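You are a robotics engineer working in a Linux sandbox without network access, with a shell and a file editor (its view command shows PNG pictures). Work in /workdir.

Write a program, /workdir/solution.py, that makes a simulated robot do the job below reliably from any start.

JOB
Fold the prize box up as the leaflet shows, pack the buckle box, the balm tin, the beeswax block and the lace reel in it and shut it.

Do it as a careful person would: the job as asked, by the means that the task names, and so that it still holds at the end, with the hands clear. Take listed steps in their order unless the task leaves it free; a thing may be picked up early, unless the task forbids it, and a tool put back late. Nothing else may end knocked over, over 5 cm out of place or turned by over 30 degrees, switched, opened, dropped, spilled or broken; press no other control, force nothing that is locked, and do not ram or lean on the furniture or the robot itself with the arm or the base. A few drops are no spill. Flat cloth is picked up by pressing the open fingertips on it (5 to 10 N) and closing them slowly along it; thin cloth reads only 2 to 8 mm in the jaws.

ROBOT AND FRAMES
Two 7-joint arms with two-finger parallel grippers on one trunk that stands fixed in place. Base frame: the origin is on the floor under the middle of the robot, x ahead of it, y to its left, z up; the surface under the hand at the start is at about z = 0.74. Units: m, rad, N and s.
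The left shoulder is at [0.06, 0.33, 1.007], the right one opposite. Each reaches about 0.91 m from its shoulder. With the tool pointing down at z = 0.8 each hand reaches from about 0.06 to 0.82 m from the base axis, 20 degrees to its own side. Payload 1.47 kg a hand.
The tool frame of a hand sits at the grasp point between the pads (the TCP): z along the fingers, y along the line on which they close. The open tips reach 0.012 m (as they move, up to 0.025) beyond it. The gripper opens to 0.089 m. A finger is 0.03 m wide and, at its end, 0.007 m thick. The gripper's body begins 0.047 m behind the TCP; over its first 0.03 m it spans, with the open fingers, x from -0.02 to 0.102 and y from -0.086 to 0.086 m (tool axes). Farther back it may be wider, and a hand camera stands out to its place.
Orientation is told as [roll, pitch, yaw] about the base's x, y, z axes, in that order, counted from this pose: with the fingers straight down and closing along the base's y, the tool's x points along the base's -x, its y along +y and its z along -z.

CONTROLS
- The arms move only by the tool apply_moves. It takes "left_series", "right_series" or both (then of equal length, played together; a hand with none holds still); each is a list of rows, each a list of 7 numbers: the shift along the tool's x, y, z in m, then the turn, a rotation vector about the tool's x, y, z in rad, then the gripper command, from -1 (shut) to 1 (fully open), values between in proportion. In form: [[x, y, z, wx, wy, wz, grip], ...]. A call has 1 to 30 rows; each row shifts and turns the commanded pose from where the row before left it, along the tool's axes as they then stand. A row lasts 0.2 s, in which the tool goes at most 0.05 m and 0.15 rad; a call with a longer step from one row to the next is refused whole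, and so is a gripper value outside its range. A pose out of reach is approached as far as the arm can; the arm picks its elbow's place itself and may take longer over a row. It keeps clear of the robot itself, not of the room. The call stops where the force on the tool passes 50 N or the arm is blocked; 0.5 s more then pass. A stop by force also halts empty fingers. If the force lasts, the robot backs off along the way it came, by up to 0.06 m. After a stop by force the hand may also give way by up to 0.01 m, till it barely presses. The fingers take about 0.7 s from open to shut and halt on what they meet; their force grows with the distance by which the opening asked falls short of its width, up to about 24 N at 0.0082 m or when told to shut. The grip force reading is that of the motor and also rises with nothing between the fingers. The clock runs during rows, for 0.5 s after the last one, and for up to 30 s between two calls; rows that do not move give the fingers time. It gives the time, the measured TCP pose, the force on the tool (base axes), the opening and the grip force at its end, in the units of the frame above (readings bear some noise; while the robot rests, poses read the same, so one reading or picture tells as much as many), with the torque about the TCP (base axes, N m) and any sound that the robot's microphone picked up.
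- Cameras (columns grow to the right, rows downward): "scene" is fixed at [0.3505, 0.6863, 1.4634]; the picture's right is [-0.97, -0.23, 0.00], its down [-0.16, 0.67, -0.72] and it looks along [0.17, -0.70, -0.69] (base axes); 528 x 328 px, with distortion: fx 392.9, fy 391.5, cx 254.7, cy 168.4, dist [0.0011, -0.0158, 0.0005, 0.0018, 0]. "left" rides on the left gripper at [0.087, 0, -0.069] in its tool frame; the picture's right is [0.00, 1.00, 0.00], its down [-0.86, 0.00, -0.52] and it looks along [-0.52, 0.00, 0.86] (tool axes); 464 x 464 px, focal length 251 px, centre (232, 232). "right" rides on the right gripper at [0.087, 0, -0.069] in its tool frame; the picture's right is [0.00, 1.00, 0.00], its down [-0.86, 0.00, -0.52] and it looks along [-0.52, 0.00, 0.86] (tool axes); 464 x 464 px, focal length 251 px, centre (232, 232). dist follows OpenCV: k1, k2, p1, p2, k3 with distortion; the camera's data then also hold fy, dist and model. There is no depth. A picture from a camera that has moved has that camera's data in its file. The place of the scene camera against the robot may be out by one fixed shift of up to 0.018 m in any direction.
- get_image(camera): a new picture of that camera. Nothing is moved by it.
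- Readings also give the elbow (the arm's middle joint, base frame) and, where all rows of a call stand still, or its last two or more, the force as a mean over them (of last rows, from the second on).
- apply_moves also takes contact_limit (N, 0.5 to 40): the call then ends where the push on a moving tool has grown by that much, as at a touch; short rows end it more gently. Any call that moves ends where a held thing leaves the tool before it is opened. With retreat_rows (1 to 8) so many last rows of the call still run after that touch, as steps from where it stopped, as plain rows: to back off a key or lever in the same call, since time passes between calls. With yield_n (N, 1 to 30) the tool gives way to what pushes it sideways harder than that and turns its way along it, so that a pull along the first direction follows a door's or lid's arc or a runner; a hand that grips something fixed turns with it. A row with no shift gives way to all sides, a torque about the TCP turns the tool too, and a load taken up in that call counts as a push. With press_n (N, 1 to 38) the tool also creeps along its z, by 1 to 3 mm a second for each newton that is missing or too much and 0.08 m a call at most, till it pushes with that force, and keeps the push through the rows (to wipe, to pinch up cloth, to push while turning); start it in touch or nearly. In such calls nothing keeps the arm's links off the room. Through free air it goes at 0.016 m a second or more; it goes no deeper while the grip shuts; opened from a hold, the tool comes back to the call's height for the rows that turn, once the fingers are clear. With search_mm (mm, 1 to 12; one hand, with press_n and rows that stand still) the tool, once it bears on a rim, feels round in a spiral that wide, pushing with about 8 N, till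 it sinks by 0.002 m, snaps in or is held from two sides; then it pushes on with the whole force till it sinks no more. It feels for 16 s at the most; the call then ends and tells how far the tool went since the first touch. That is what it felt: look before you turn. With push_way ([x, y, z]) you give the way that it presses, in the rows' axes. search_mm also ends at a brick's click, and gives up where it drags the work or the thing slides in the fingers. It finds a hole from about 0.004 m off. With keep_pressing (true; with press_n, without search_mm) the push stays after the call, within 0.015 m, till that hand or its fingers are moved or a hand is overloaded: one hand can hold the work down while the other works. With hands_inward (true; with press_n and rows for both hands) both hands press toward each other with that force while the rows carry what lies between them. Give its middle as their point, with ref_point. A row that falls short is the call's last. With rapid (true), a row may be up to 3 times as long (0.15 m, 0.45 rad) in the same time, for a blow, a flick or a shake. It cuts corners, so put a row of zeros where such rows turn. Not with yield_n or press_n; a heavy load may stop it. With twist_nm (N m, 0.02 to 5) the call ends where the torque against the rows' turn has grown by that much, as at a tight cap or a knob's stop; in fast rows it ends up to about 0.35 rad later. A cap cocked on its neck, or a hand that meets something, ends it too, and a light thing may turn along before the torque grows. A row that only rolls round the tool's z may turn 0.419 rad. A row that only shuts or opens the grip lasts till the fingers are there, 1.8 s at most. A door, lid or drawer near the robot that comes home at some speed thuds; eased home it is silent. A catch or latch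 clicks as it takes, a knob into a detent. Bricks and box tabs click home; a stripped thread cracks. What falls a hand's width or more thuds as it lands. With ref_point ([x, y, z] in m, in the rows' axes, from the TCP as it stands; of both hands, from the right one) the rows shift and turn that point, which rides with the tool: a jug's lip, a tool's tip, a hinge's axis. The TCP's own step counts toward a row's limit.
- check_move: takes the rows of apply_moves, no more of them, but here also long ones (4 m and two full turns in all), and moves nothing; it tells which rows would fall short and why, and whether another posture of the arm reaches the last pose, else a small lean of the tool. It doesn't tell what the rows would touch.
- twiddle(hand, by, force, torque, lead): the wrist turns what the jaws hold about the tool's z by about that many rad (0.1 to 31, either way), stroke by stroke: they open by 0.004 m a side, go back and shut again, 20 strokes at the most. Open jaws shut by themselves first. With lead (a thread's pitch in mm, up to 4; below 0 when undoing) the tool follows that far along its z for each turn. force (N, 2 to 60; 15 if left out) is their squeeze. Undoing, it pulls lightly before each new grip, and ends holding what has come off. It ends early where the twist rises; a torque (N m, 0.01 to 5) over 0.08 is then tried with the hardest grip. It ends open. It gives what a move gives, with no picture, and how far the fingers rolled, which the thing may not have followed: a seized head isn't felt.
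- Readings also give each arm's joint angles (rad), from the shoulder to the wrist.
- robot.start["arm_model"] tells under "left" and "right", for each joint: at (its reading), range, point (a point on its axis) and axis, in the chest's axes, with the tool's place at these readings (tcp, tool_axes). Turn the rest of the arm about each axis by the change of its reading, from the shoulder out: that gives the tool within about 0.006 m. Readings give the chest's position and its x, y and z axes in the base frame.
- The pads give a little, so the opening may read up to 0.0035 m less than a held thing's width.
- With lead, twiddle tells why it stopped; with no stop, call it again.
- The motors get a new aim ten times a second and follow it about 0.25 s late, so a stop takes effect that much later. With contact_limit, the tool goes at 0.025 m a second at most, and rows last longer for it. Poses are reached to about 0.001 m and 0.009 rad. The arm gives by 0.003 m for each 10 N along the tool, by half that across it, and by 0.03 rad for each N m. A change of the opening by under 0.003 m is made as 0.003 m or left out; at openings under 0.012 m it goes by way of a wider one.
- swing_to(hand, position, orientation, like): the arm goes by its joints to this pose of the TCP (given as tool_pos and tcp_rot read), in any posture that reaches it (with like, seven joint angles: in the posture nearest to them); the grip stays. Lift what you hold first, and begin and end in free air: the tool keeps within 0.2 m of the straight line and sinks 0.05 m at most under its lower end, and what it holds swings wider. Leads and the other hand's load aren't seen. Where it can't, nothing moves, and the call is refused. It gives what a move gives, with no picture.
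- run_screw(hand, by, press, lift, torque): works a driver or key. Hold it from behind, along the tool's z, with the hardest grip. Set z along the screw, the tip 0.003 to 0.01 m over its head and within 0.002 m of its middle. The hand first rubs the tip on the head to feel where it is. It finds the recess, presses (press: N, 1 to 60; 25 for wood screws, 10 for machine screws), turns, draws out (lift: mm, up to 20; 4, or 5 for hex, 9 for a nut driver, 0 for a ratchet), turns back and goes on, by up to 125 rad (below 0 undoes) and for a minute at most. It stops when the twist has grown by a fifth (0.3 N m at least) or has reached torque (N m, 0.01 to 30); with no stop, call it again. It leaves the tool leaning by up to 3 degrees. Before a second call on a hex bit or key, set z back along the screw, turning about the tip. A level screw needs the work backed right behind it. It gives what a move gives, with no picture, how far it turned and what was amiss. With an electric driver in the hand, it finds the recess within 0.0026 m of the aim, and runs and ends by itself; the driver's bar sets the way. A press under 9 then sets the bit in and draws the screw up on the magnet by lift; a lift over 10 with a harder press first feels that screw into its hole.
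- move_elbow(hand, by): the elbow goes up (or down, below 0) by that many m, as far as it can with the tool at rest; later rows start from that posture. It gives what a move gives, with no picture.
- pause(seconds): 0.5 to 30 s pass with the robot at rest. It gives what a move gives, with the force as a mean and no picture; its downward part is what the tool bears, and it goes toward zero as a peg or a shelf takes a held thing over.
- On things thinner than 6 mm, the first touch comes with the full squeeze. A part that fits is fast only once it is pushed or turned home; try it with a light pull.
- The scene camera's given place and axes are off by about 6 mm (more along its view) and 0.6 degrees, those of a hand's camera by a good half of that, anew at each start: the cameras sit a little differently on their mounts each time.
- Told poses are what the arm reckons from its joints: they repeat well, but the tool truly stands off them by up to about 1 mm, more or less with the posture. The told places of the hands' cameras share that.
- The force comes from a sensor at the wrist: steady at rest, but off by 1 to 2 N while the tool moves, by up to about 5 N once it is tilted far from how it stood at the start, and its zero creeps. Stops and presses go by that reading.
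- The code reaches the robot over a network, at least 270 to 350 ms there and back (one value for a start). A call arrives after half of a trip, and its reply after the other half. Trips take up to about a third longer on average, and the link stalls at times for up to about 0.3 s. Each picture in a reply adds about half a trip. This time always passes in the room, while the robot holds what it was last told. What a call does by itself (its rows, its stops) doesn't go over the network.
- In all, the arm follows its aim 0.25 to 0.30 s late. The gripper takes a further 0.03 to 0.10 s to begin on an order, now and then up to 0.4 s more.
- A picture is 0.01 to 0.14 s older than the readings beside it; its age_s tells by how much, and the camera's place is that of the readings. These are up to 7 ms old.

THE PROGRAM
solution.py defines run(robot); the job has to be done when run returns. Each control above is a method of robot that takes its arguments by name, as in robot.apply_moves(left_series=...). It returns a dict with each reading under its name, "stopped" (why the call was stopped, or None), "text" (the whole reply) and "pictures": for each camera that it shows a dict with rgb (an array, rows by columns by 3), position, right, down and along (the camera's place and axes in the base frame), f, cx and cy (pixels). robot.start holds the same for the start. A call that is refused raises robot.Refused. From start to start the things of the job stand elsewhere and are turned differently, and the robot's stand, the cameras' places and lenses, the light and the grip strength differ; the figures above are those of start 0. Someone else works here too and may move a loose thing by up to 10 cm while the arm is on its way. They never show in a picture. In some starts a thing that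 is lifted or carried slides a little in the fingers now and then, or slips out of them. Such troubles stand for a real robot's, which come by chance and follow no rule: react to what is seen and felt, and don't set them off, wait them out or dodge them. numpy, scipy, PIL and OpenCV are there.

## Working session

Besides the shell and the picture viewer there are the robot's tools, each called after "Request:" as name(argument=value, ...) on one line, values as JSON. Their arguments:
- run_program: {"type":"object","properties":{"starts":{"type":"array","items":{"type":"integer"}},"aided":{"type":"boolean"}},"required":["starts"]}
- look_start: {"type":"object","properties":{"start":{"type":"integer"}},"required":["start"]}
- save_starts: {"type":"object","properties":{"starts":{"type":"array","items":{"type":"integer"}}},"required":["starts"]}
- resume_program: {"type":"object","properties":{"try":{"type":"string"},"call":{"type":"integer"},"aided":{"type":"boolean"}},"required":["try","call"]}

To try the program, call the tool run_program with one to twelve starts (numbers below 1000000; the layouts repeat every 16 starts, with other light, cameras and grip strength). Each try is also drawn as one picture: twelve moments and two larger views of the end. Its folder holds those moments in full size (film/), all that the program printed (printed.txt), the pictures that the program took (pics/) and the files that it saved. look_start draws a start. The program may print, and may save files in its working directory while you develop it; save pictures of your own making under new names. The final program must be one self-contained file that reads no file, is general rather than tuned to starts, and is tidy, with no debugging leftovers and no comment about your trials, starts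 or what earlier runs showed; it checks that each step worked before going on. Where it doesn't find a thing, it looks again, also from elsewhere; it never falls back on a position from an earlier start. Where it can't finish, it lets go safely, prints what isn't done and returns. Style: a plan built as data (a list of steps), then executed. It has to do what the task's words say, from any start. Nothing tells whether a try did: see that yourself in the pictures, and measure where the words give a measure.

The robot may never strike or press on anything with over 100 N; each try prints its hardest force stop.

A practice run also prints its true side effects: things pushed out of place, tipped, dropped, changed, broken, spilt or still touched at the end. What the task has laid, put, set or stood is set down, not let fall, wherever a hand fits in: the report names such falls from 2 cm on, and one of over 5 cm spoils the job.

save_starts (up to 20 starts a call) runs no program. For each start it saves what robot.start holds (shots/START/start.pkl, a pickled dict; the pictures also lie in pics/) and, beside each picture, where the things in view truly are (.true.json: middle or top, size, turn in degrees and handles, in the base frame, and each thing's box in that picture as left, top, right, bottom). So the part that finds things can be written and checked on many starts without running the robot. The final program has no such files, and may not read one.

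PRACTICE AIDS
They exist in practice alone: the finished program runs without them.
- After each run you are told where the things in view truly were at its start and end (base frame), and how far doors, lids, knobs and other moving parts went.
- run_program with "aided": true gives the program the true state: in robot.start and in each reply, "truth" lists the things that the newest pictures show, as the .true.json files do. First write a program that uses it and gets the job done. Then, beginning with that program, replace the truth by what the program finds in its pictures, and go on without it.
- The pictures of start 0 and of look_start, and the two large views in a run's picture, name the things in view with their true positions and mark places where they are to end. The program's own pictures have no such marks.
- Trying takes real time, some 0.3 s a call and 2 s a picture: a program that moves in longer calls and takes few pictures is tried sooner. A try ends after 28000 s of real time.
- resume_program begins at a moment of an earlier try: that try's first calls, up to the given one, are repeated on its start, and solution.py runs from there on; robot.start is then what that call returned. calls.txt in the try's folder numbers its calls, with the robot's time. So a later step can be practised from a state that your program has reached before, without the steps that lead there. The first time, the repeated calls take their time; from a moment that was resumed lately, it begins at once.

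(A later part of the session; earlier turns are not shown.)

```bash
cd /workdir && ls && cat src/motion.py && cat src/dev.py && cat e5.py
```

```text
e1.py
e2.py
e3.py
e4.py
e5.py
handshape.py
last.sh
lib0.py
lib1.py
mont.py
pics
rect.py
runs
shots
solution.py
src
start0
tab.py
top.py
v
import numpy as np
import cv2
from scipy.spatial.transform import Rotation

# Lengths are in mm and angles in degrees, except where the robot is spoken to.
HANDS = ("left", "right")
TABLE = 740.0
TIP = 24.5                      # shut finger tips beyond the TCP
SIDE = 15.0                     # half the width of a finger
DOWN = np.diag([-1.0, 1.0, -1.0])
UP = np.array([0.0, 0.0, 1.0])


def vec(*a):
    return np.array(a, float)


def sin(a):
    return np.sin(np.radians(a))


def cos(a):
    return np.cos(np.radians(a))


def way(heading):
    return vec(cos(heading), sin(heading), 0)


def turn(rotvec):
    return Rotation.from_rotvec(np.radians(rotvec)).as_matrix()


def wrap(a, middle=0.0):
    return (a - middle + 180.0) % 360.0 - 180.0 + middle


class Pose:
    """A hand: where its shut tips are, the heading of its camera side, its lean and its grip."""

    def __init__(self, tip, heading, lean=(0, 0, 0), grip=-1.0):
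        self.tip, self.heading, self.lean, self.grip = vec(*tip), heading, vec(*lean), grip

    @property
    def axes(self):
        return turn(np.cross(UP, self.lean)) @ turn(UP * (self.heading - 180)) @ DOWN

    @property
    def tcp(self):
        return self.tip - TIP * self.axes[:, 2]

    def but(self, **changes):
        return Pose(**{**vars(self), **changes})

    def moved(self, by):
        return self.but(tip=self.tip + by)

    def at_height(self, z):
        return self.but(tip=vec(self.tip[0], self.tip[1], TABLE + z))

    def toward(self, other, s):
        return Pose(self.tip + s * (other.tip - self.tip), self.heading + s * (other.heading - self.heading),
                    self.lean + s * (other.lean - self.lean), other.grip)


class Frame:
    """The box's own frame: x to its right side, y to its lid, z up from the table."""

    def __init__(self, x, y, yaw):
        self.origin, self.yaw, self.axes = vec(x, y, TABLE), yaw, turn(UP * yaw)

    def point(self, p):
        return self.origin + np.asarray(p, float) @ self.axes.T

    def local(self, p):
        return (np.asarray(p, float) - self.origin) @ self.axes

    def pose(self, p, heading, lean=(0, 0, 0), grip=-1.0, by=(0, 0, 0)):
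        """The pose that puts the hand's point `by` (tool axes, from the tips) at p."""
        pose = Pose(self.point(p), heading + self.yaw, self.axes @ vec(*lean), grip)
        return pose.moved(-pose.axes @ vec(*by))


class Trouble(Exception):
    pass


class Arms:
    """Plays waypoints as rows and keeps track of the commanded poses."""

    def __init__(self, robot):
        self.robot, self.reply, self.pose = robot, robot.start, {}
        for hand in HANDS:
            width = self.reply[hand + "_width"]
            self.pose[hand] = self.measured(hand).but(grip=-1.0 if width < 0.004 else min(1.0, width / 0.04435 - 1))

    def measured(self, hand):
        axes = Rotation.from_euler("xyz", self.reply[hand + "_tcp_rot"]).as_matrix() @ DOWN
        back = -axes[:, 2]
        tilt = np.degrees(np.arccos(np.clip(back[2], -1, 1)))
        lean = vec(back[0], back[1], 0) * tilt / max(np.hypot(back[0], back[1]), 1e-9)
        side = turn(-np.cross(UP, lean)) @ axes[:, 0]
        roll = np.degrees(self.reply[hand + "_joint angles"][6])
        near = self.pose[hand].heading if hand in self.pose else (330 + roll if hand == "left" else 40 - roll)
        return Pose(1000 * vec(*self.reply[hand + "_tool_pos"]) + TIP * axes[:, 2],
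                    wrap(np.degrees(np.arctan2(side[1], side[0])), near), lean,
                    self.pose[hand].grip if hand in self.pose else -1.0)

    def force(self, hand):
        return vec(*self.reply[hand + "_ft_force"])

    def width(self, hand):
        return 1000 * self.reply[hand + "_width"]

    def sample(self, paths):
        """Poses row by row for {hand: [(pose, mm per row), ...]}; a hand that is done waits."""
        series = {}
        for hand, path in paths.items():
            now, poses = self.pose[hand], []
            for goal, step in path:
                swing = abs(goal.heading - now.heading) + np.linalg.norm(goal.lean - now.lean)
                shift = max(np.linalg.norm(goal.tcp - now.tcp), np.linalg.norm(goal.tip - now.tip))
                n = max(1, int(np.ceil(max(shift / step, swing / 8.4) - 1e-6)))
                poses += [now.toward(goal, (i + 1) / n) for i in range(n)]
                now = goal
            series[hand] = poses
        n = max(map(len, series.values()))
        return {hand: poses + poses[-1:] * (n - len(poses)) for hand, poses in series.items()}

    def rows(self, hand, poses):
        rows = []
        for a, b in zip([self.pose[hand]] + poses, poses):
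            shift = a.axes.T @ (b.tcp - a.tcp) / 1000
            rows.append([float(v) for v in (*shift, *Rotation.from_matrix(a.axes.T @ b.axes).as_rotvec(), b.grip)])
        return rows

    def move(self, paths, **options):
        series = self.sample(paths)
        for i in range(0, len(next(iter(series.values()))), 30):
            part = {hand: poses[i:i + 30] for hand, poses in series.items()}
            self.reply = self.robot.apply_moves(**{h + "_series": self.rows(h, p) for h, p in part.items()}, **options)
            self.pose.update({hand: poses[-1] for hand, poses in part.items()})
            self.note(part)
            if self.reply["stopped"]:
                self.pose.update({hand: self.measured(hand) for hand in part})
                return False
        return True

    def note(self, part):
        pass


def at(step, *poses):
    return [(pose, step) for pose in poses]

import pickle
np.set_printoptions(suppress=True,linewidth=200)
SH={'prize box right side':'RS','prize box left side':'LS','prize box right front ear':'RFE','prize box left front ear':'LFE','prize box right back ear':'RBE','prize box left back ear':'LBE','prize box front wall':'FW','prize box wall top':'WT','prize box inner wall':'IW','prize box back wall':'BW','prize box lid':'LID','prize box lid flap':'FL','prize box right lid wing':'RW','prize box left lid wing':'LW'}
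DBG={'frame':None,'tag':'','log':[]}
def truth(reply): return {t['name']:t for t in reply.get('truth',[])}
def state(reply):
    T=truth(reply); F=DBG['frame']; o=''
    if 'prize box' in T and F is not None:
        t=T['prize box']; c=F.local(1000*vec(*t['centre'])); o+=f"box({c[0]:.0f},{c[1]:.0f},{c[2]:.0f}) {wrap(t['yaw']-F.yaw):.0f}/{t.get('tilt')}"
    for k,v in SH.items():
        if k in T and abs(T[k]['now'])>=1: o+=f" {v}={T[k]['now']:.0f}"
    return o
def _note(self,part):
    F=DBG['frame'] or Frame(0,0,0); o=f"{DBG['tag']} t={self.reply['clock']}"
    for h in HANDS:
        f=self.force(h)@F.axes; m=self.measured(h); c=self.pose[h]
        if h in part:
            t=F.local(m.tip); er=np.degrees(Rotation.from_matrix(m.axes.T@c.axes).magnitude())
            o+=f" {h[0].upper()}({t[0]:.1f},{t[1]:.1f},{t[2]:.1f}) e{np.linalg.norm(m.tip-c.tip):.1f}/{er:.1f}"
            if c.grip>-1: o+=f" w{self.width(h):.0f}"
        if np.linalg.norm(f)>0.9: o+=f" {h[0]}F({f[0]:.1f},{f[1]:.1f},{f[2]:.1f})"
    notes=' | '.join(l for l in self.reply['text'].split('\n') if not l.startswith(('left_','right_','clock','chest','left joints','right joints')))
    notes=notes.replace("the force on the tool changed by as much as was asked; the commanded pose now lies on the row's line, as far along as the tool got",'touch')
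    print(o,state(self.reply),notes[:260])
    DBG['log'].append({k:v for k,v in self.reply.items() if k!='pictures'})
Arms.note=_note
def tag(t): DBG['tag']=t
def true_frame(reply):
    t=truth(reply)['prize box']; F=Frame(1000*t['centre'][0],1000*t['centre'][1],wrap(t['yaw'],-130)); DBG['frame']=F; return F
def pic(arms,*cams):
    for c in cams:
        arms.reply=arms.robot.get_image(camera=c); print('  pic',c,state(arms.reply))
def savelog(): pickle.dump(DBG['log'],open('log.pkl','wb'))
OUT={'right':0,'left':540}; SG={'right':1,'left':-1}; OTHER={'right':'left','left':'right'}
def hold_path(F,hand,x,y,lean=0,sink=7):
    P=lambda z:F.pose((x,y,z),OUT[hand],(SG[hand]*lean,0,0))
    return at(45,P(80))+at(25,P(10))+at(4,P(3-sink))
def fold_path(F,heading,hinge,out,L,pre,r2,top,lean=20):
    u=way(out); s=-1 if cos(heading-out)>0 else 1
    def E(a,r,ln):
        p=vec(*hinge,1.5)+r*(cos(a)*u+sin(a)*UP)+1.5*(sin(a)*u-cos(a)*UP)
        return F.pose(p,heading,u*ln,by=(s*SIDE,0,0))
    def at_angle(a):
        r=np.interp(a,[0,25,75,100],[L-pre,L-pre,L-1,r2]); return E(a,r,np.interp(a,[0,60,90,135],[-2,-2,3,lean]))
    return E,at_angle
def side(arms,F,hand):
    sg=SG[hand]; o=OTHER[hand]
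    E,G=fold_path(F,OUT[hand],(sg*91.5,0),90-90*sg,49,5,35,135)
    tag('approach')
    arms.move({o:at(45,arms.pose[o].at_height(80))+hold_path(F,o,-sg*25,0,10),hand:at(45,arms.pose[hand].at_height(80),E(0,55,-2).at_height(80))+at(25,E(0,55,-2).moved(UP*8))+at(3,E(0,55,-2).moved(-UP*1.0))})
    tag('edge'); arms.move({hand:at(3,G(0).moved(-UP*1.0))})
    for aa in ((5,10,15,20),(30,40,50),(60,70,80),(90,100),(110,120,130,135)):
        tag(f'fold{aa[-1]}'); arms.move({hand:at(5,*[G(a) for a in aa])})
    tag('away'); p=G(135)
    arms.move({hand:at(12,p.moved(F.axes@vec(sg*25,0,15)),p.moved(F.axes@vec(sg*60,0,20)))})
def ear(arms,F,hand,end,top=130):
    sg=SG[hand]; o=vec(sg*91.5,end*73.2,0)
    def G(a,off=0):
        d=vec(-sg*sin(a),end*cos(a),0); n=vec(sg*cos(a),end*sin(a),0)
        corner=vec(SIDE*np.clip(n[0]*3,-1,1),13*np.clip(n[1]*3,-1,1),0); sup=SIDE*abs(n[0])+13*abs(n[1])
        p=o+38*d+corner; p=p+n*(sup+1.5+off-(p-o)@n)
        return F.pose(p+UP*12,OUT[hand])
    tag('ear0'); arms.move({hand:at(45,arms.pose[hand].at_height(70),G(0,16).at_height(70))+at(25,G(0,16))})
    for aa in ((0,15,30,45),(60,75,90),(105,120,top)):
        tag(f'ear{aa[-1]}'); arms.move({hand:at(12,*[G(a) for a in aa])})
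    tag('back'); arms.move({hand:at(20,*[G(a) for a in (110,90,70,55)])+at(30,G(55).at_height(70))})
def run(robot):
    arms=Arms(robot); F=true_frame(robot.start)
    tag('turn'); arms.move({h:at(45,F.pose((SG[h]*170,0,230),OUT[h])) for h in HANDS})
    print(arms.reply['text'])
    pic(arms,'left','right')
    side(arms,F,'right')
    side(arms,F,'left')
    tag('hold'); arms.move({'right':at(20,arms.pose['right'].at_height(15))+hold_path(F,'right',50,0,15,4)[1:]})
    ear(arms,F,'left',-1); ear(arms,F,'left',1)
    arms.move({'right':at(45,arms.pose['right'].at_height(70),F.pose((150,0,70),0))})
    tag('hold'); arms.move({'left':hold_path(F,'left',-50,0,15,4)})
    ear(arms,F,'right',1); ear(arms,F,'right',-1)
    arms.move({'left':at(45,arms.pose['left'].at_height(90))})
    tag('up'); arms.move({h:at(45,F.pose((SG[h]*100,0,130),OUT[h])) for h in HANDS})
    pic(arms,'left','right','scene'); savelog()
```

```bash
cd /workdir && cat top.py rect.py mont.py last.sh tab.py; ls runs; ls runs/012*; python3 tab.py
```

```text
import pickle,numpy as np,cv2
def proj(cam,P):
    d=P-cam['position']; x=d@cam['right']; y=d@cam['down']; z=d@cam['along']
    z=np.where(z<1e-3,1e-3,z)
    x=x/z;y=y/z
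    if 'dist' in cam:
        k1,k2,p1,p2,k3=cam['dist']; r2=x*x+y*y; s=1+k1*r2+k2*r2*r2+k3*r2**3
        x,y=x*s+2*p1*x*y+p2*(r2+2*x*x), y*s+p1*(r2+2*y*y)+2*p2*x*y
    return np.stack([cam['f']*x+cam['cx'],cam.get('fy',cam['f'])*y+cam['cy']],-1)
def top(cam,res=0.003,z=0.742):
    xs=np.arange(1.1,0.1,-res); ys=np.arange(0.6,-0.7,-res)
    X,Y=np.meshgrid(xs,ys,indexing='ij'); P=np.stack([X,Y,0*X+z],-1)
    uv=proj(cam,P).astype(np.float32)
    return cv2.remap(cam['rgb'],uv[...,0],uv[...,1],cv2.INTER_LINEAR)
if __name__=='__main__':
  ims=[]
  for s in range(16):
    d=pickle.load(open(f'shots/{s}/start.pkl','rb'))
    im=top(d['pictures']['scene'],0.003); 
    for x in np.arange(0.2,1.1,0.2): cv2.line(im,(0,int((1.1-x)/0.003)),(10,int((1.1-x)/0.003)),(0,255,0))
    cv2.putText(im,str(s),(5,20),0,0.7,(0,255,0),2);ims.append(im)
  W=np.vstack([np.hstack(ims[i*4:i*4+4]) for i in range(4)])
  cv2.imwrite('v/all.png',W[...,::-1])
import json,cv2,numpy as np,sys
from top import proj
def load(f):
    c=json.load(open(f[:-4]+'.json'))
    c={k:(np.array(v) if isinstance(v,list) else v) for k,v in c.items()}
    c['rgb']=cv2.imread(f)[...,::-1].copy(); return c
def rect(cam,c,yaw,z=0.743,res=0.00035,xr=(-.16,.16),yr=(-.2,.33),grid=True):
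    xs=np.arange(xr[0],xr[1],res); ys=np.arange(yr[1],yr[0],-res)
    X,Y=np.meshgrid(xs,ys); ca,sa=np.cos(yaw),np.sin(yaw)
    P=np.stack([c[0]+ca*X-sa*Y,c[1]+sa*X+ca*Y,0*X+z],-1)
    uv=proj(cam,P).astype(np.float32)
    im=cv2.remap(cam['rgb'],uv[...,0],uv[...,1],cv2.INTER_CUBIC)
    if grid:
        for x in np.arange(-.16,.16,.01):
            for y in np.arange(-.2,.33,.01):
                p=(int(round((x-xr[0])/res)),int(round((yr[1]-y)/res)))
                big=abs(round(x*100))%5==0 and abs(round(y*100))%5==0
                cv2.circle(im,p,2 if big else 1,(255,0,0) if big else (0,0,255),-1)
                if big: cv2.putText(im,f'{x*1000:.0f},{y*1000:.0f}',(p[0]+3,p[1]-3),0,0.4,(0,90,0),1)
    return im
if __name__=='__main__':
    ims=[rect(load(f'runs/002_start0/pics/{n}_right.png'),(0.5335,-0.0995),np.radians(-129.2)) for n in('021','023')]
    cv2.imwrite('v/m.png',np.hstack(ims)[...,::-1])
import sys,cv2,numpy as np
def mont(files,cols,scale=1.0,out='v/m.png',rot=False,label=True):
    ims=[]
    for f in files:
        im=cv2.imread(f) if isinstance(f,str) else f
        if rot: im=im[::-1,::-1].copy()
        im=cv2.resize(im,None,fx=scale,fy=scale,interpolation=cv2.INTER_CUBIC)
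        if label and isinstance(f,str): cv2.putText(im,f.split('/')[-1][:-4],(5,18),0,0.6,(0,255,0),2)
        ims.append(im)
    H=max(i.shape[0] for i in ims);W=max(i.shape[1] for i in ims)
    rows=(len(ims)+cols-1)//cols
    O=np.zeros((H*rows,W*cols,3),np.uint8)
    for k,i in enumerate(ims): O[(k//cols)*H:(k//cols)*H+i.shape[0],(k%cols)*W:(k%cols)*W+i.shape[1]]=i
    cv2.imwrite(out,O)
if __name__=='__main__':
    cols=int(sys.argv[1]); sc=float(sys.argv[2]); rot=sys.argv[3]=='r'
    mont(sys.argv[4:],cols,sc,rot=rot)
R=$(ls -d runs/* | tail -${1:-1} | head -1); echo $R; cat $R/printed.txt
import json,glob,pickle,numpy as np
for s in range(16):
    T={}
    for f in glob.glob(f'shots/{s}/pics/*.true.json'):
        for t in json.load(open(f))['things']: T[t['name']]=t
    d=pickle.load(open(f'shots/{s}/start.pkl','rb'))
    b=T['prize box']; bd=T.get('small prize board',{}); print(s,'box',b['centre'],b['size'],b['yaw'],'board',bd.get('centre'),bd.get('yaw'), 'L',d['left_tool_pos'],'R',d['right_tool_pos'], 'cam',d['pictures']['scene']['position'])
    print('    ',[(k[:6],T[k]['centre'],T[k]['size'],T[k]['yaw']) for k in ['buckle box','balm tin','beeswax block','lace reel'] if k in T])
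    if s in(1,2,9): print(sorted(T))
    if s==2:
        for k in sorted(T): print(T[k])
002_start0
003_start11
004_start11
005_start11
006_start11
007_start11
008_start11
009_start11
010_start11
011_start8
012_start11
calls.txt
film
film.png
log.pkl
pics
printed.txt
solution.py
0 box [0.533, -0.099, 0.741] [0.183, 0.153, 0.003] -129.0 board [0.512, 0.248, 0.746] 69.0 L [0.367, 0.2817, 1.084] R [0.3768, -0.1067, 1.0643] cam [0.3505 0.6863 1.4634]
     [('buckle', [0.447, 0.219, 0.762], [0.066, 0.046, 0.02], 69.0), ('balm t', [0.55, 0.18, 0.762], [0.052, 0.052, 0.02], 69.0), ('beeswa', [0.586, 0.273, 0.761], [0.06, 0.036, 0.019], 69.0), ('lace r', [0.483, 0.313, 0.762], [0.048, 0.048, 0.02], 69.0)]
1 box [0.475, -0.101, 0.741] [0.183, 0.153, 0.003] -73.0 board None None L [0.3864, 0.2555, 1.073] R [0.4527, -0.0972, 0.979] cam [ 0.4363 -0.5856  1.4442]
     [('buckle', [0.593, 0.257, 0.762], [0.066, 0.046, 0.02], -73.0), ('balm t', [0.488, 0.224, 0.762], [0.052, 0.052, 0.02], -73.0), ('beeswa', [0.518, 0.129, 0.761], [0.06, 0.036, 0.019], -73.0), ('lace r', [0.623, 0.162, 0.762], [0.048, 0.048, 0.02], -73.0)]
['balm tin', 'beeswax block', 'buckle box', 'lace reel', 'prize box', 'prize box back wall', 'prize box front wall', 'prize box inner wall', 'prize box inside', 'prize box left back ear', 'prize box left front ear', 'prize box left side', 'prize box right back ear', 'prize box right front ear', 'prize box right side', 'prize box wall top']
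2 box [0.481, -0.193, 0.741] [0.183, 0.153, 0.003] -109.0 board [0.5, 0.147, 0.746] 73.0 L [0.411, 0.212, 1.0826] R [0.4073, -0.2197, 1.0771] cam [ 0.4173 -0.8124  1.4472]
     [('buckle', [0.438, 0.113, 0.762], [0.066, 0.046, 0.02], 73.0), ('balm t', [0.543, 0.082, 0.762], [0.052, 0.052, 0.02], 73.0), ('beeswa', [0.572, 0.177, 0.761], [0.06, 0.036, 0.019], 73.0), ('lace r', [0.467, 0.209, 0.762], [0.048, 0.048, 0.02], 73.0)]
['balm tin', 'beeswax block', 'buckle box', 'lace reel', 'prize box', 'prize box back wall', 'prize box front wall', 'prize box inner wall', 'prize box inside', 'prize box left front ear', 'prize box left side', 'prize box right back ear', 'prize box right front ear', 'prize box right side', 'prize box wall top', 'small prize board']
{'name': 'balm tin', 'centre': [0.543, 0.082, 0.762], 'size': [0.052, 0.052, 0.02], 'yaw': 73.0, 'tilt': 0, 'foot_top_z': [0.752, 0.772], 'box': [141, 208, 173, 238]}
{'name': 'beeswax block', 'centre': [0.572, 0.177, 0.761], 'size': [0.06, 0.036, 0.019], 'yaw': 73.0, 'tilt': 0, 'foot_top_z': [0.752, 0.771], 'box': [194, 223, 230, 251]}
{'name': 'buckle box', 'centre': [0.438, 0.113, 0.762], 'size': [0.066, 0.046, 0.02], 'yaw': 73.0, 'tilt': 0, 'foot_top_z': [0.752, 0.772], 'box': [143, 142, 192, 186]}
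{'name': 'lace reel', 'centre': [0.467, 0.209, 0.762], 'size': [0.048, 0.048, 0.02], 'yaw': 73.0, 'tilt': 0, 'foot_top_z': [0.752, 0.772], 'box': [214, 166, 244, 199]}
{'name': 'prize box', 'centre': [0.481, -0.193, 0.741], 'size': [0.183, 0.153, 0.003], 'yaw': -109.0, 'tilt': 0, 'foot_top_z': [0.74, 0.743], 'box': [0, 146, 54, 237]}
{'name': 'prize box back wall', 'centre': [0.577, -0.226, 0.741], 'moves': 'turns', 'axis': [-0.33, -0.95, 0.0], 'pivot': [0.554, -0.218, 0.741], 'now': -0.0, 'shut_open': [90.0, 0.0], 'box': [0, 223, 54, 256]}
{'name': 'prize box front wall', 'centre': [0.386, -0.16, 0.741], 'moves': 'turns', 'axis': [0.33, 0.95, 0.0], 'pivot': [0.409, -0.168, 0.741], 'now': -0.0, 'shut_open': [90.0, 0.0], 'box': [0, 115, 53, 162]}
{'name': 'prize box inner wall', 'centre': [0.333, -0.142, 0.741], 'handles': [[0.318, -0.137, 0.741]], 'moves': 'turns', 'axis': [0.33, 0.95, 0.0], 'pivot': [0.356, -0.15, 0.741], 'now': 0.0, 'shut_open': [90.0, 0.0], 'box': [0, 76, 49, 126]}
{'name': 'prize box inside', 'top': [0.483, -0.194, 0.743], 'size': [0.156, 0.116], 'yaw': -109.0}
{'name': 'prize box left front ear', 'centre': [0.422, -0.05, 0.741], 'handles': [[0.398, -0.052, 0.741]], 'moves': 'turns', 'axis': [0.33, 0.95, 0.0], 'pivot': [0.45, -0.059, 0.741], 'now': -0.0, 'shut_open': [90.0, 0.0], 'box': [52, 127, 83, 172]}
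{'name': 'prize box left side', 'centre': [0.519, -0.084, 0.741], 'moves': 'turns', 'axis': [0.95, -0.33, 0.0], 'pivot': [0.511, -0.107, 0.741], 'now': 0.0, 'shut_open': [90.0, 0.0], 'box': [51, 163, 83, 243]}
{'name': 'prize box right back ear', 'centre': [0.539, -0.336, 0.741], 'handles': [[0.56, -0.339, 0.741]], 'moves': 'turns', 'axis': [-0.33, -0.95, 0.0], 'pivot': [0.512, -0.328, 0.741], 'now': 0.0, 'shut_open': [90.0, 0.0]}
{'name': 'prize box right front ear', 'centre': [0.347, -0.27, 0.741], 'handles': [[0.327, -0.258, 0.741]], 'moves': 'turns', 'axis': [0.33, 0.95, 0.0], 'pivot': [0.374, -0.28, 0.741], 'now': -0.0, 'shut_open': [90.0, 0.0]}
{'name': 'prize box right side', 'centre': [0.443, -0.303, 0.741], 'moves': 'turns', 'axis': [-0.95, 0.33, 0.0], 'pivot': [0.452, -0.28, 0.741], 'now': 0.0, 'shut_open': [90.0, 0.0]}
{'name': 'prize box wall top', 'centre': [0.359, -0.151, 0.741], 'moves': 'turns', 'axis': [0.33, 0.95, 0.0], 'pivot': [0.363, -0.152, 0.741], 'now': -0.0, 'shut_open': [90.0, 0.0], 'box': [0, 111, 49, 130]}
{'name': 'small prize board', 'centre': [0.5, 0.147, 0.746], 'size': [0.2, 0.24, 0.012], 'yaw': 73.0, 'tilt': 0, 'foot_top_z': [0.74, 0.752], 'box': [128, 105, 273, 264]}
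3 box [0.57, -0.238, 0.741] [0.183, 0.153, 0.003] -166.0 board None None L [0.4403, 0.6786, 1.0073] R [0.478, -0.1969, 0.9917] cam [ 0.4842 -0.8227  1.5341]
     [('buckle', [0.661, 0.116, 0.762], [0.066, 0.046, 0.02], -180.0), ('balm t', [0.661, 0.226, 0.762], [0.052, 0.052, 0.02], -180.0), ('beeswa', [0.561, 0.226, 0.761], [0.06, 0.036, 0.019], -180.0), ('lace r', [0.561, 0.116, 0.762], [0.048, 0.048, 0.02], -180.0)]
4 box [0.524, -0.051, 0.741] [0.183, 0.153, 0.003] -161.0 board [0.622, 0.333, 0.746] -39.0 L [0.4648, 0.4412, 0.9924] R [0.3902, -0.0318, 1.0532] cam [ 0.4552 -0.5512  1.5753]
     [('buckle', [0.614, 0.404, 0.762], [0.066, 0.046, 0.02], -39.0), ('balm t', [0.546, 0.318, 0.762], [0.052, 0.052, 0.02], -39.0), ('beeswa', [0.624, 0.255, 0.761], [0.06, 0.036, 0.019], -39.0), ('lace r', [0.693, 0.341, 0.762], [0.048, 0.048, 0.02], -39.0)]
5 box [0.469, -0.156, 0.741] [0.183, 0.153, 0.003] -111.0 board None None L [0.3986, 0.235, 1.0725] R [0.4417, -0.1388, 1.0297] cam [ 0.2527 -1.0161  1.6297]
     [('buckle', [0.633, 0.221, 0.762], [0.066, 0.046, 0.02], -136.0), ('balm t', [0.556, 0.3, 0.762], [0.052, 0.052, 0.02], -136.0), ('beeswa', [0.484, 0.23, 0.761], [0.06, 0.036, 0.019], -136.0), ('lace r', [0.561, 0.152, 0.762], [0.048, 0.048, 0.02], -136.0)]
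6 box [0.367, -0.328, 0.741] [0.183, 0.153, 0.003] -153.0 board [0.503, 0.042, 0.746] -118.0 L [0.4553, 0.0829, 0.9746] R [0.3915, -0.2468, 1.0763] cam [ 0.2194 -0.8902  1.4854]
     [('buckle', [0.571, 0.062, 0.762], [0.066, 0.046, 0.02], -118.0), ('balm t', [0.474, 0.115, 0.762], [0.052, 0.052, 0.02], -118.0), ('beeswa', [0.427, 0.027, 0.761], [0.06, 0.036, 0.019], -118.0), ('lace r', [0.524, -0.026, 0.762], [0.048, 0.048, 0.02], -118.0)]
7 box [0.453, -0.13, 0.741] [0.183, 0.153, 0.003] -95.0 board [0.651, 0.191, 0.746] -164.0 L [0.467, 0.266, 0.9915] R [0.4775, -0.1076, 1.0342] cam [ 0.0964 -0.8572  1.7294]
     [('buckle', [0.713, 0.156, 0.762], [0.066, 0.046, 0.02], -164.0), ('balm t', [0.683, 0.262, 0.762], [0.052, 0.052, 0.02], -164.0), ('beeswa', [0.587, 0.235, 0.761], [0.06, 0.036, 0.019], -164.0), ('lace r', [0.616, 0.129, 0.762], [0.048, 0.048, 0.02], -164.0)]
8 box [0.566, -0.111, 0.741] [0.183, 0.153, 0.003] -171.0 board [0.647, 0.286, 0.746] -172.0 L [0.4698, 0.3649, 1.0005] R [0.4521, -0.0996, 0.9742] cam [ 0.5115 -0.7782  1.3549]
     [('buckle', [0.703, 0.243, 0.762], [0.066, 0.046, 0.02], -172.0), ('balm t', [0.688, 0.352, 0.762], [0.052, 0.052, 0.02], -172.0), ('beeswa', [0.589, 0.338, 0.761], [0.06, 0.036, 0.019], -172.0), ('lace r', [0.604, 0.229, 0.762], [0.048, 0.048, 0.02], -172.0)]
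9 box [0.541, -0.157, 0.741] [0.183, 0.153, 0.003] 159.0 board None None L [0.3249, 0.6312, 0.9844] R [0.4358, -0.156, 1.0337] cam [0.3498 0.9274 1.4859]
     [('buckle', [0.742, 0.161, 0.762], [0.066, 0.046, 0.02], 126.0), ('balm t', [0.831, 0.226, 0.762], [0.052, 0.052, 0.02], 126.0), ('beeswa', [0.772, 0.307, 0.761], [0.06, 0.036, 0.019], 126.0), ('lace r', [0.683, 0.242, 0.762], [0.048, 0.048, 0.02], 126.0)]
['balm tin', 'beeswax block', 'buckle box', 'lace reel', 'prize box', 'prize box back wall', 'prize box front wall', 'prize box inner wall', 'prize box inside', 'prize box left side', 'prize box lid', 'prize box right back ear', 'prize box right front ear', 'prize box right lid wing', 'prize box right side', 'prize box wall top']
10 box [0.48, -0.256, 0.741] [0.183, 0.153, 0.003] -134.0 board [0.449, 0.091, 0.746] -96.0 L [0.4955, 0.1769, 0.9867] R [0.3786, -0.2661, 1.0836] cam [ 0.3273 -0.9278  1.4194]
     [('buckle', [0.504, 0.136, 0.762], [0.066, 0.046, 0.02], -96.0), ('balm t', [0.394, 0.147, 0.762], [0.052, 0.052, 0.02], -96.0), ('beeswa', [0.384, 0.047, 0.761], [0.06, 0.036, 0.019], -96.0), ('lace r', [0.494, 0.036, 0.762], [0.048, 0.048, 0.02], -96.0)]
11 box [0.411, -0.125, 0.741] [0.183, 0.153, 0.003] -90.0 board [0.481, 0.18, 0.746] -147.0 L [0.3968, 0.2389, 1.0528] R [0.4825, -0.1078, 1.0] cam [ 0.1254 -0.7269  1.3615]
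     [('buckle', [0.55, 0.165, 0.762], [0.066, 0.046, 0.02], -147.0), ('balm t', [0.491, 0.258, 0.762], [0.052, 0.052, 0.02], -147.0), ('beeswa', [0.406, 0.204, 0.761], [0.06, 0.036, 0.019], -147.0), ('lace r', [0.466, 0.111, 0.762], [0.048, 0.048, 0.02], -147.0)]
12 box [0.41, -0.2, 0.741] [0.183, 0.153, 0.003] -68.0 board [0.617, 0.139, 0.746] 95.0 L [0.4365, 0.1532, 1.0142] R [0.4259, -0.1808, 1.0291] cam [ 0.3109 -0.6391  1.5399]
     [('buckle', [0.571, 0.085, 0.762], [0.066, 0.046, 0.02], 95.0), ('balm t', [0.681, 0.094, 0.762], [0.052, 0.052, 0.02], 95.0), ('beeswa', [0.673, 0.194, 0.761], [0.06, 0.036, 0.019], 95.0), ('lace r', [0.563, 0.185, 0.762], [0.048, 0.048, 0.02], 95.0)]
13 box [0.493, -0.141, 0.741] [0.183, 0.153, 0.003] -109.0 board None None L [0.4733, 0.2636, 1.0251] R [0.5698, -0.1945, 0.9831] cam [0.1684 0.0861 2.0953]
     [('buckle', [0.765, 0.209, 0.762], [0.066, 0.046, 0.02], -105.0), ('balm t', [0.659, 0.237, 0.762], [0.052, 0.052, 0.02], -105.0), ('beeswa', [0.633, 0.141, 0.761], [0.06, 0.036, 0.019], -105.0), ('lace r', [0.739, 0.112, 0.762], [0.048, 0.048, 0.02], -105.0)]
14 box [0.599, -0.128, 0.741] [0.183, 0.153, 0.003] 136.0 board None None L [0.3926, 0.2456, 1.0773] R [0.4429, -0.1337, 1.0603] cam [ 0.3474 -0.7484  1.3827]
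     [('buckle', [0.624, 0.174, 0.762], [0.066, 0.046, 0.02], 47.0), ('balm t', [0.705, 0.1, 0.762], [0.052, 0.052, 0.02], 47.0), ('beeswa', [0.773, 0.173, 0.761], [0.06, 0.036, 0.019], 47.0), ('lace r', [0.692, 0.248, 0.762], [0.048, 0.048, 0.02], 47.0)]
15 box [0.459, -0.035, 0.741] [0.183, 0.153, 0.003] -147.0 board None None L [0.4367, 0.469, 0.9992] R [0.4602, -0.0462, 0.9741] cam [-0.0656  0.6017  1.3818]
     [('buckle', [0.631, 0.281, 0.762], [0.066, 0.046, 0.02], -144.0), ('balm t', [0.566, 0.37, 0.762], [0.052, 0.052, 0.02], -144.0), ('beeswa', [0.485, 0.311, 0.761], [0.06, 0.036, 0.019], -144.0), ('lace r', [0.55, 0.222, 0.762], [0.048, 0.048, 0.02], -144.0)]
```

```bash
cd /workdir && ls runs/002_start0/pics; python3 mont.py 2 1.5 n runs/002_start0/pics/016_right.png runs/002_start0/pics/018_right.png runs/002_start0/pics/021_right.png runs/002_start0/pics/023_right.png
```

```text
000_left.json
000_left.png
000_right.json
000_right.png
000_scene.json
000_scene.png
003_right.json
003_right.png
006_right.json
006_right.png
008_right.json
008_right.png
011_right.json
011_right.png
013_right.json
013_right.png
016_right.json
016_right.png
018_right.json
018_right.png
021_right.json
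021_right.png
023_right.json
023_right.png
024_scene.json
024_scene.png
```

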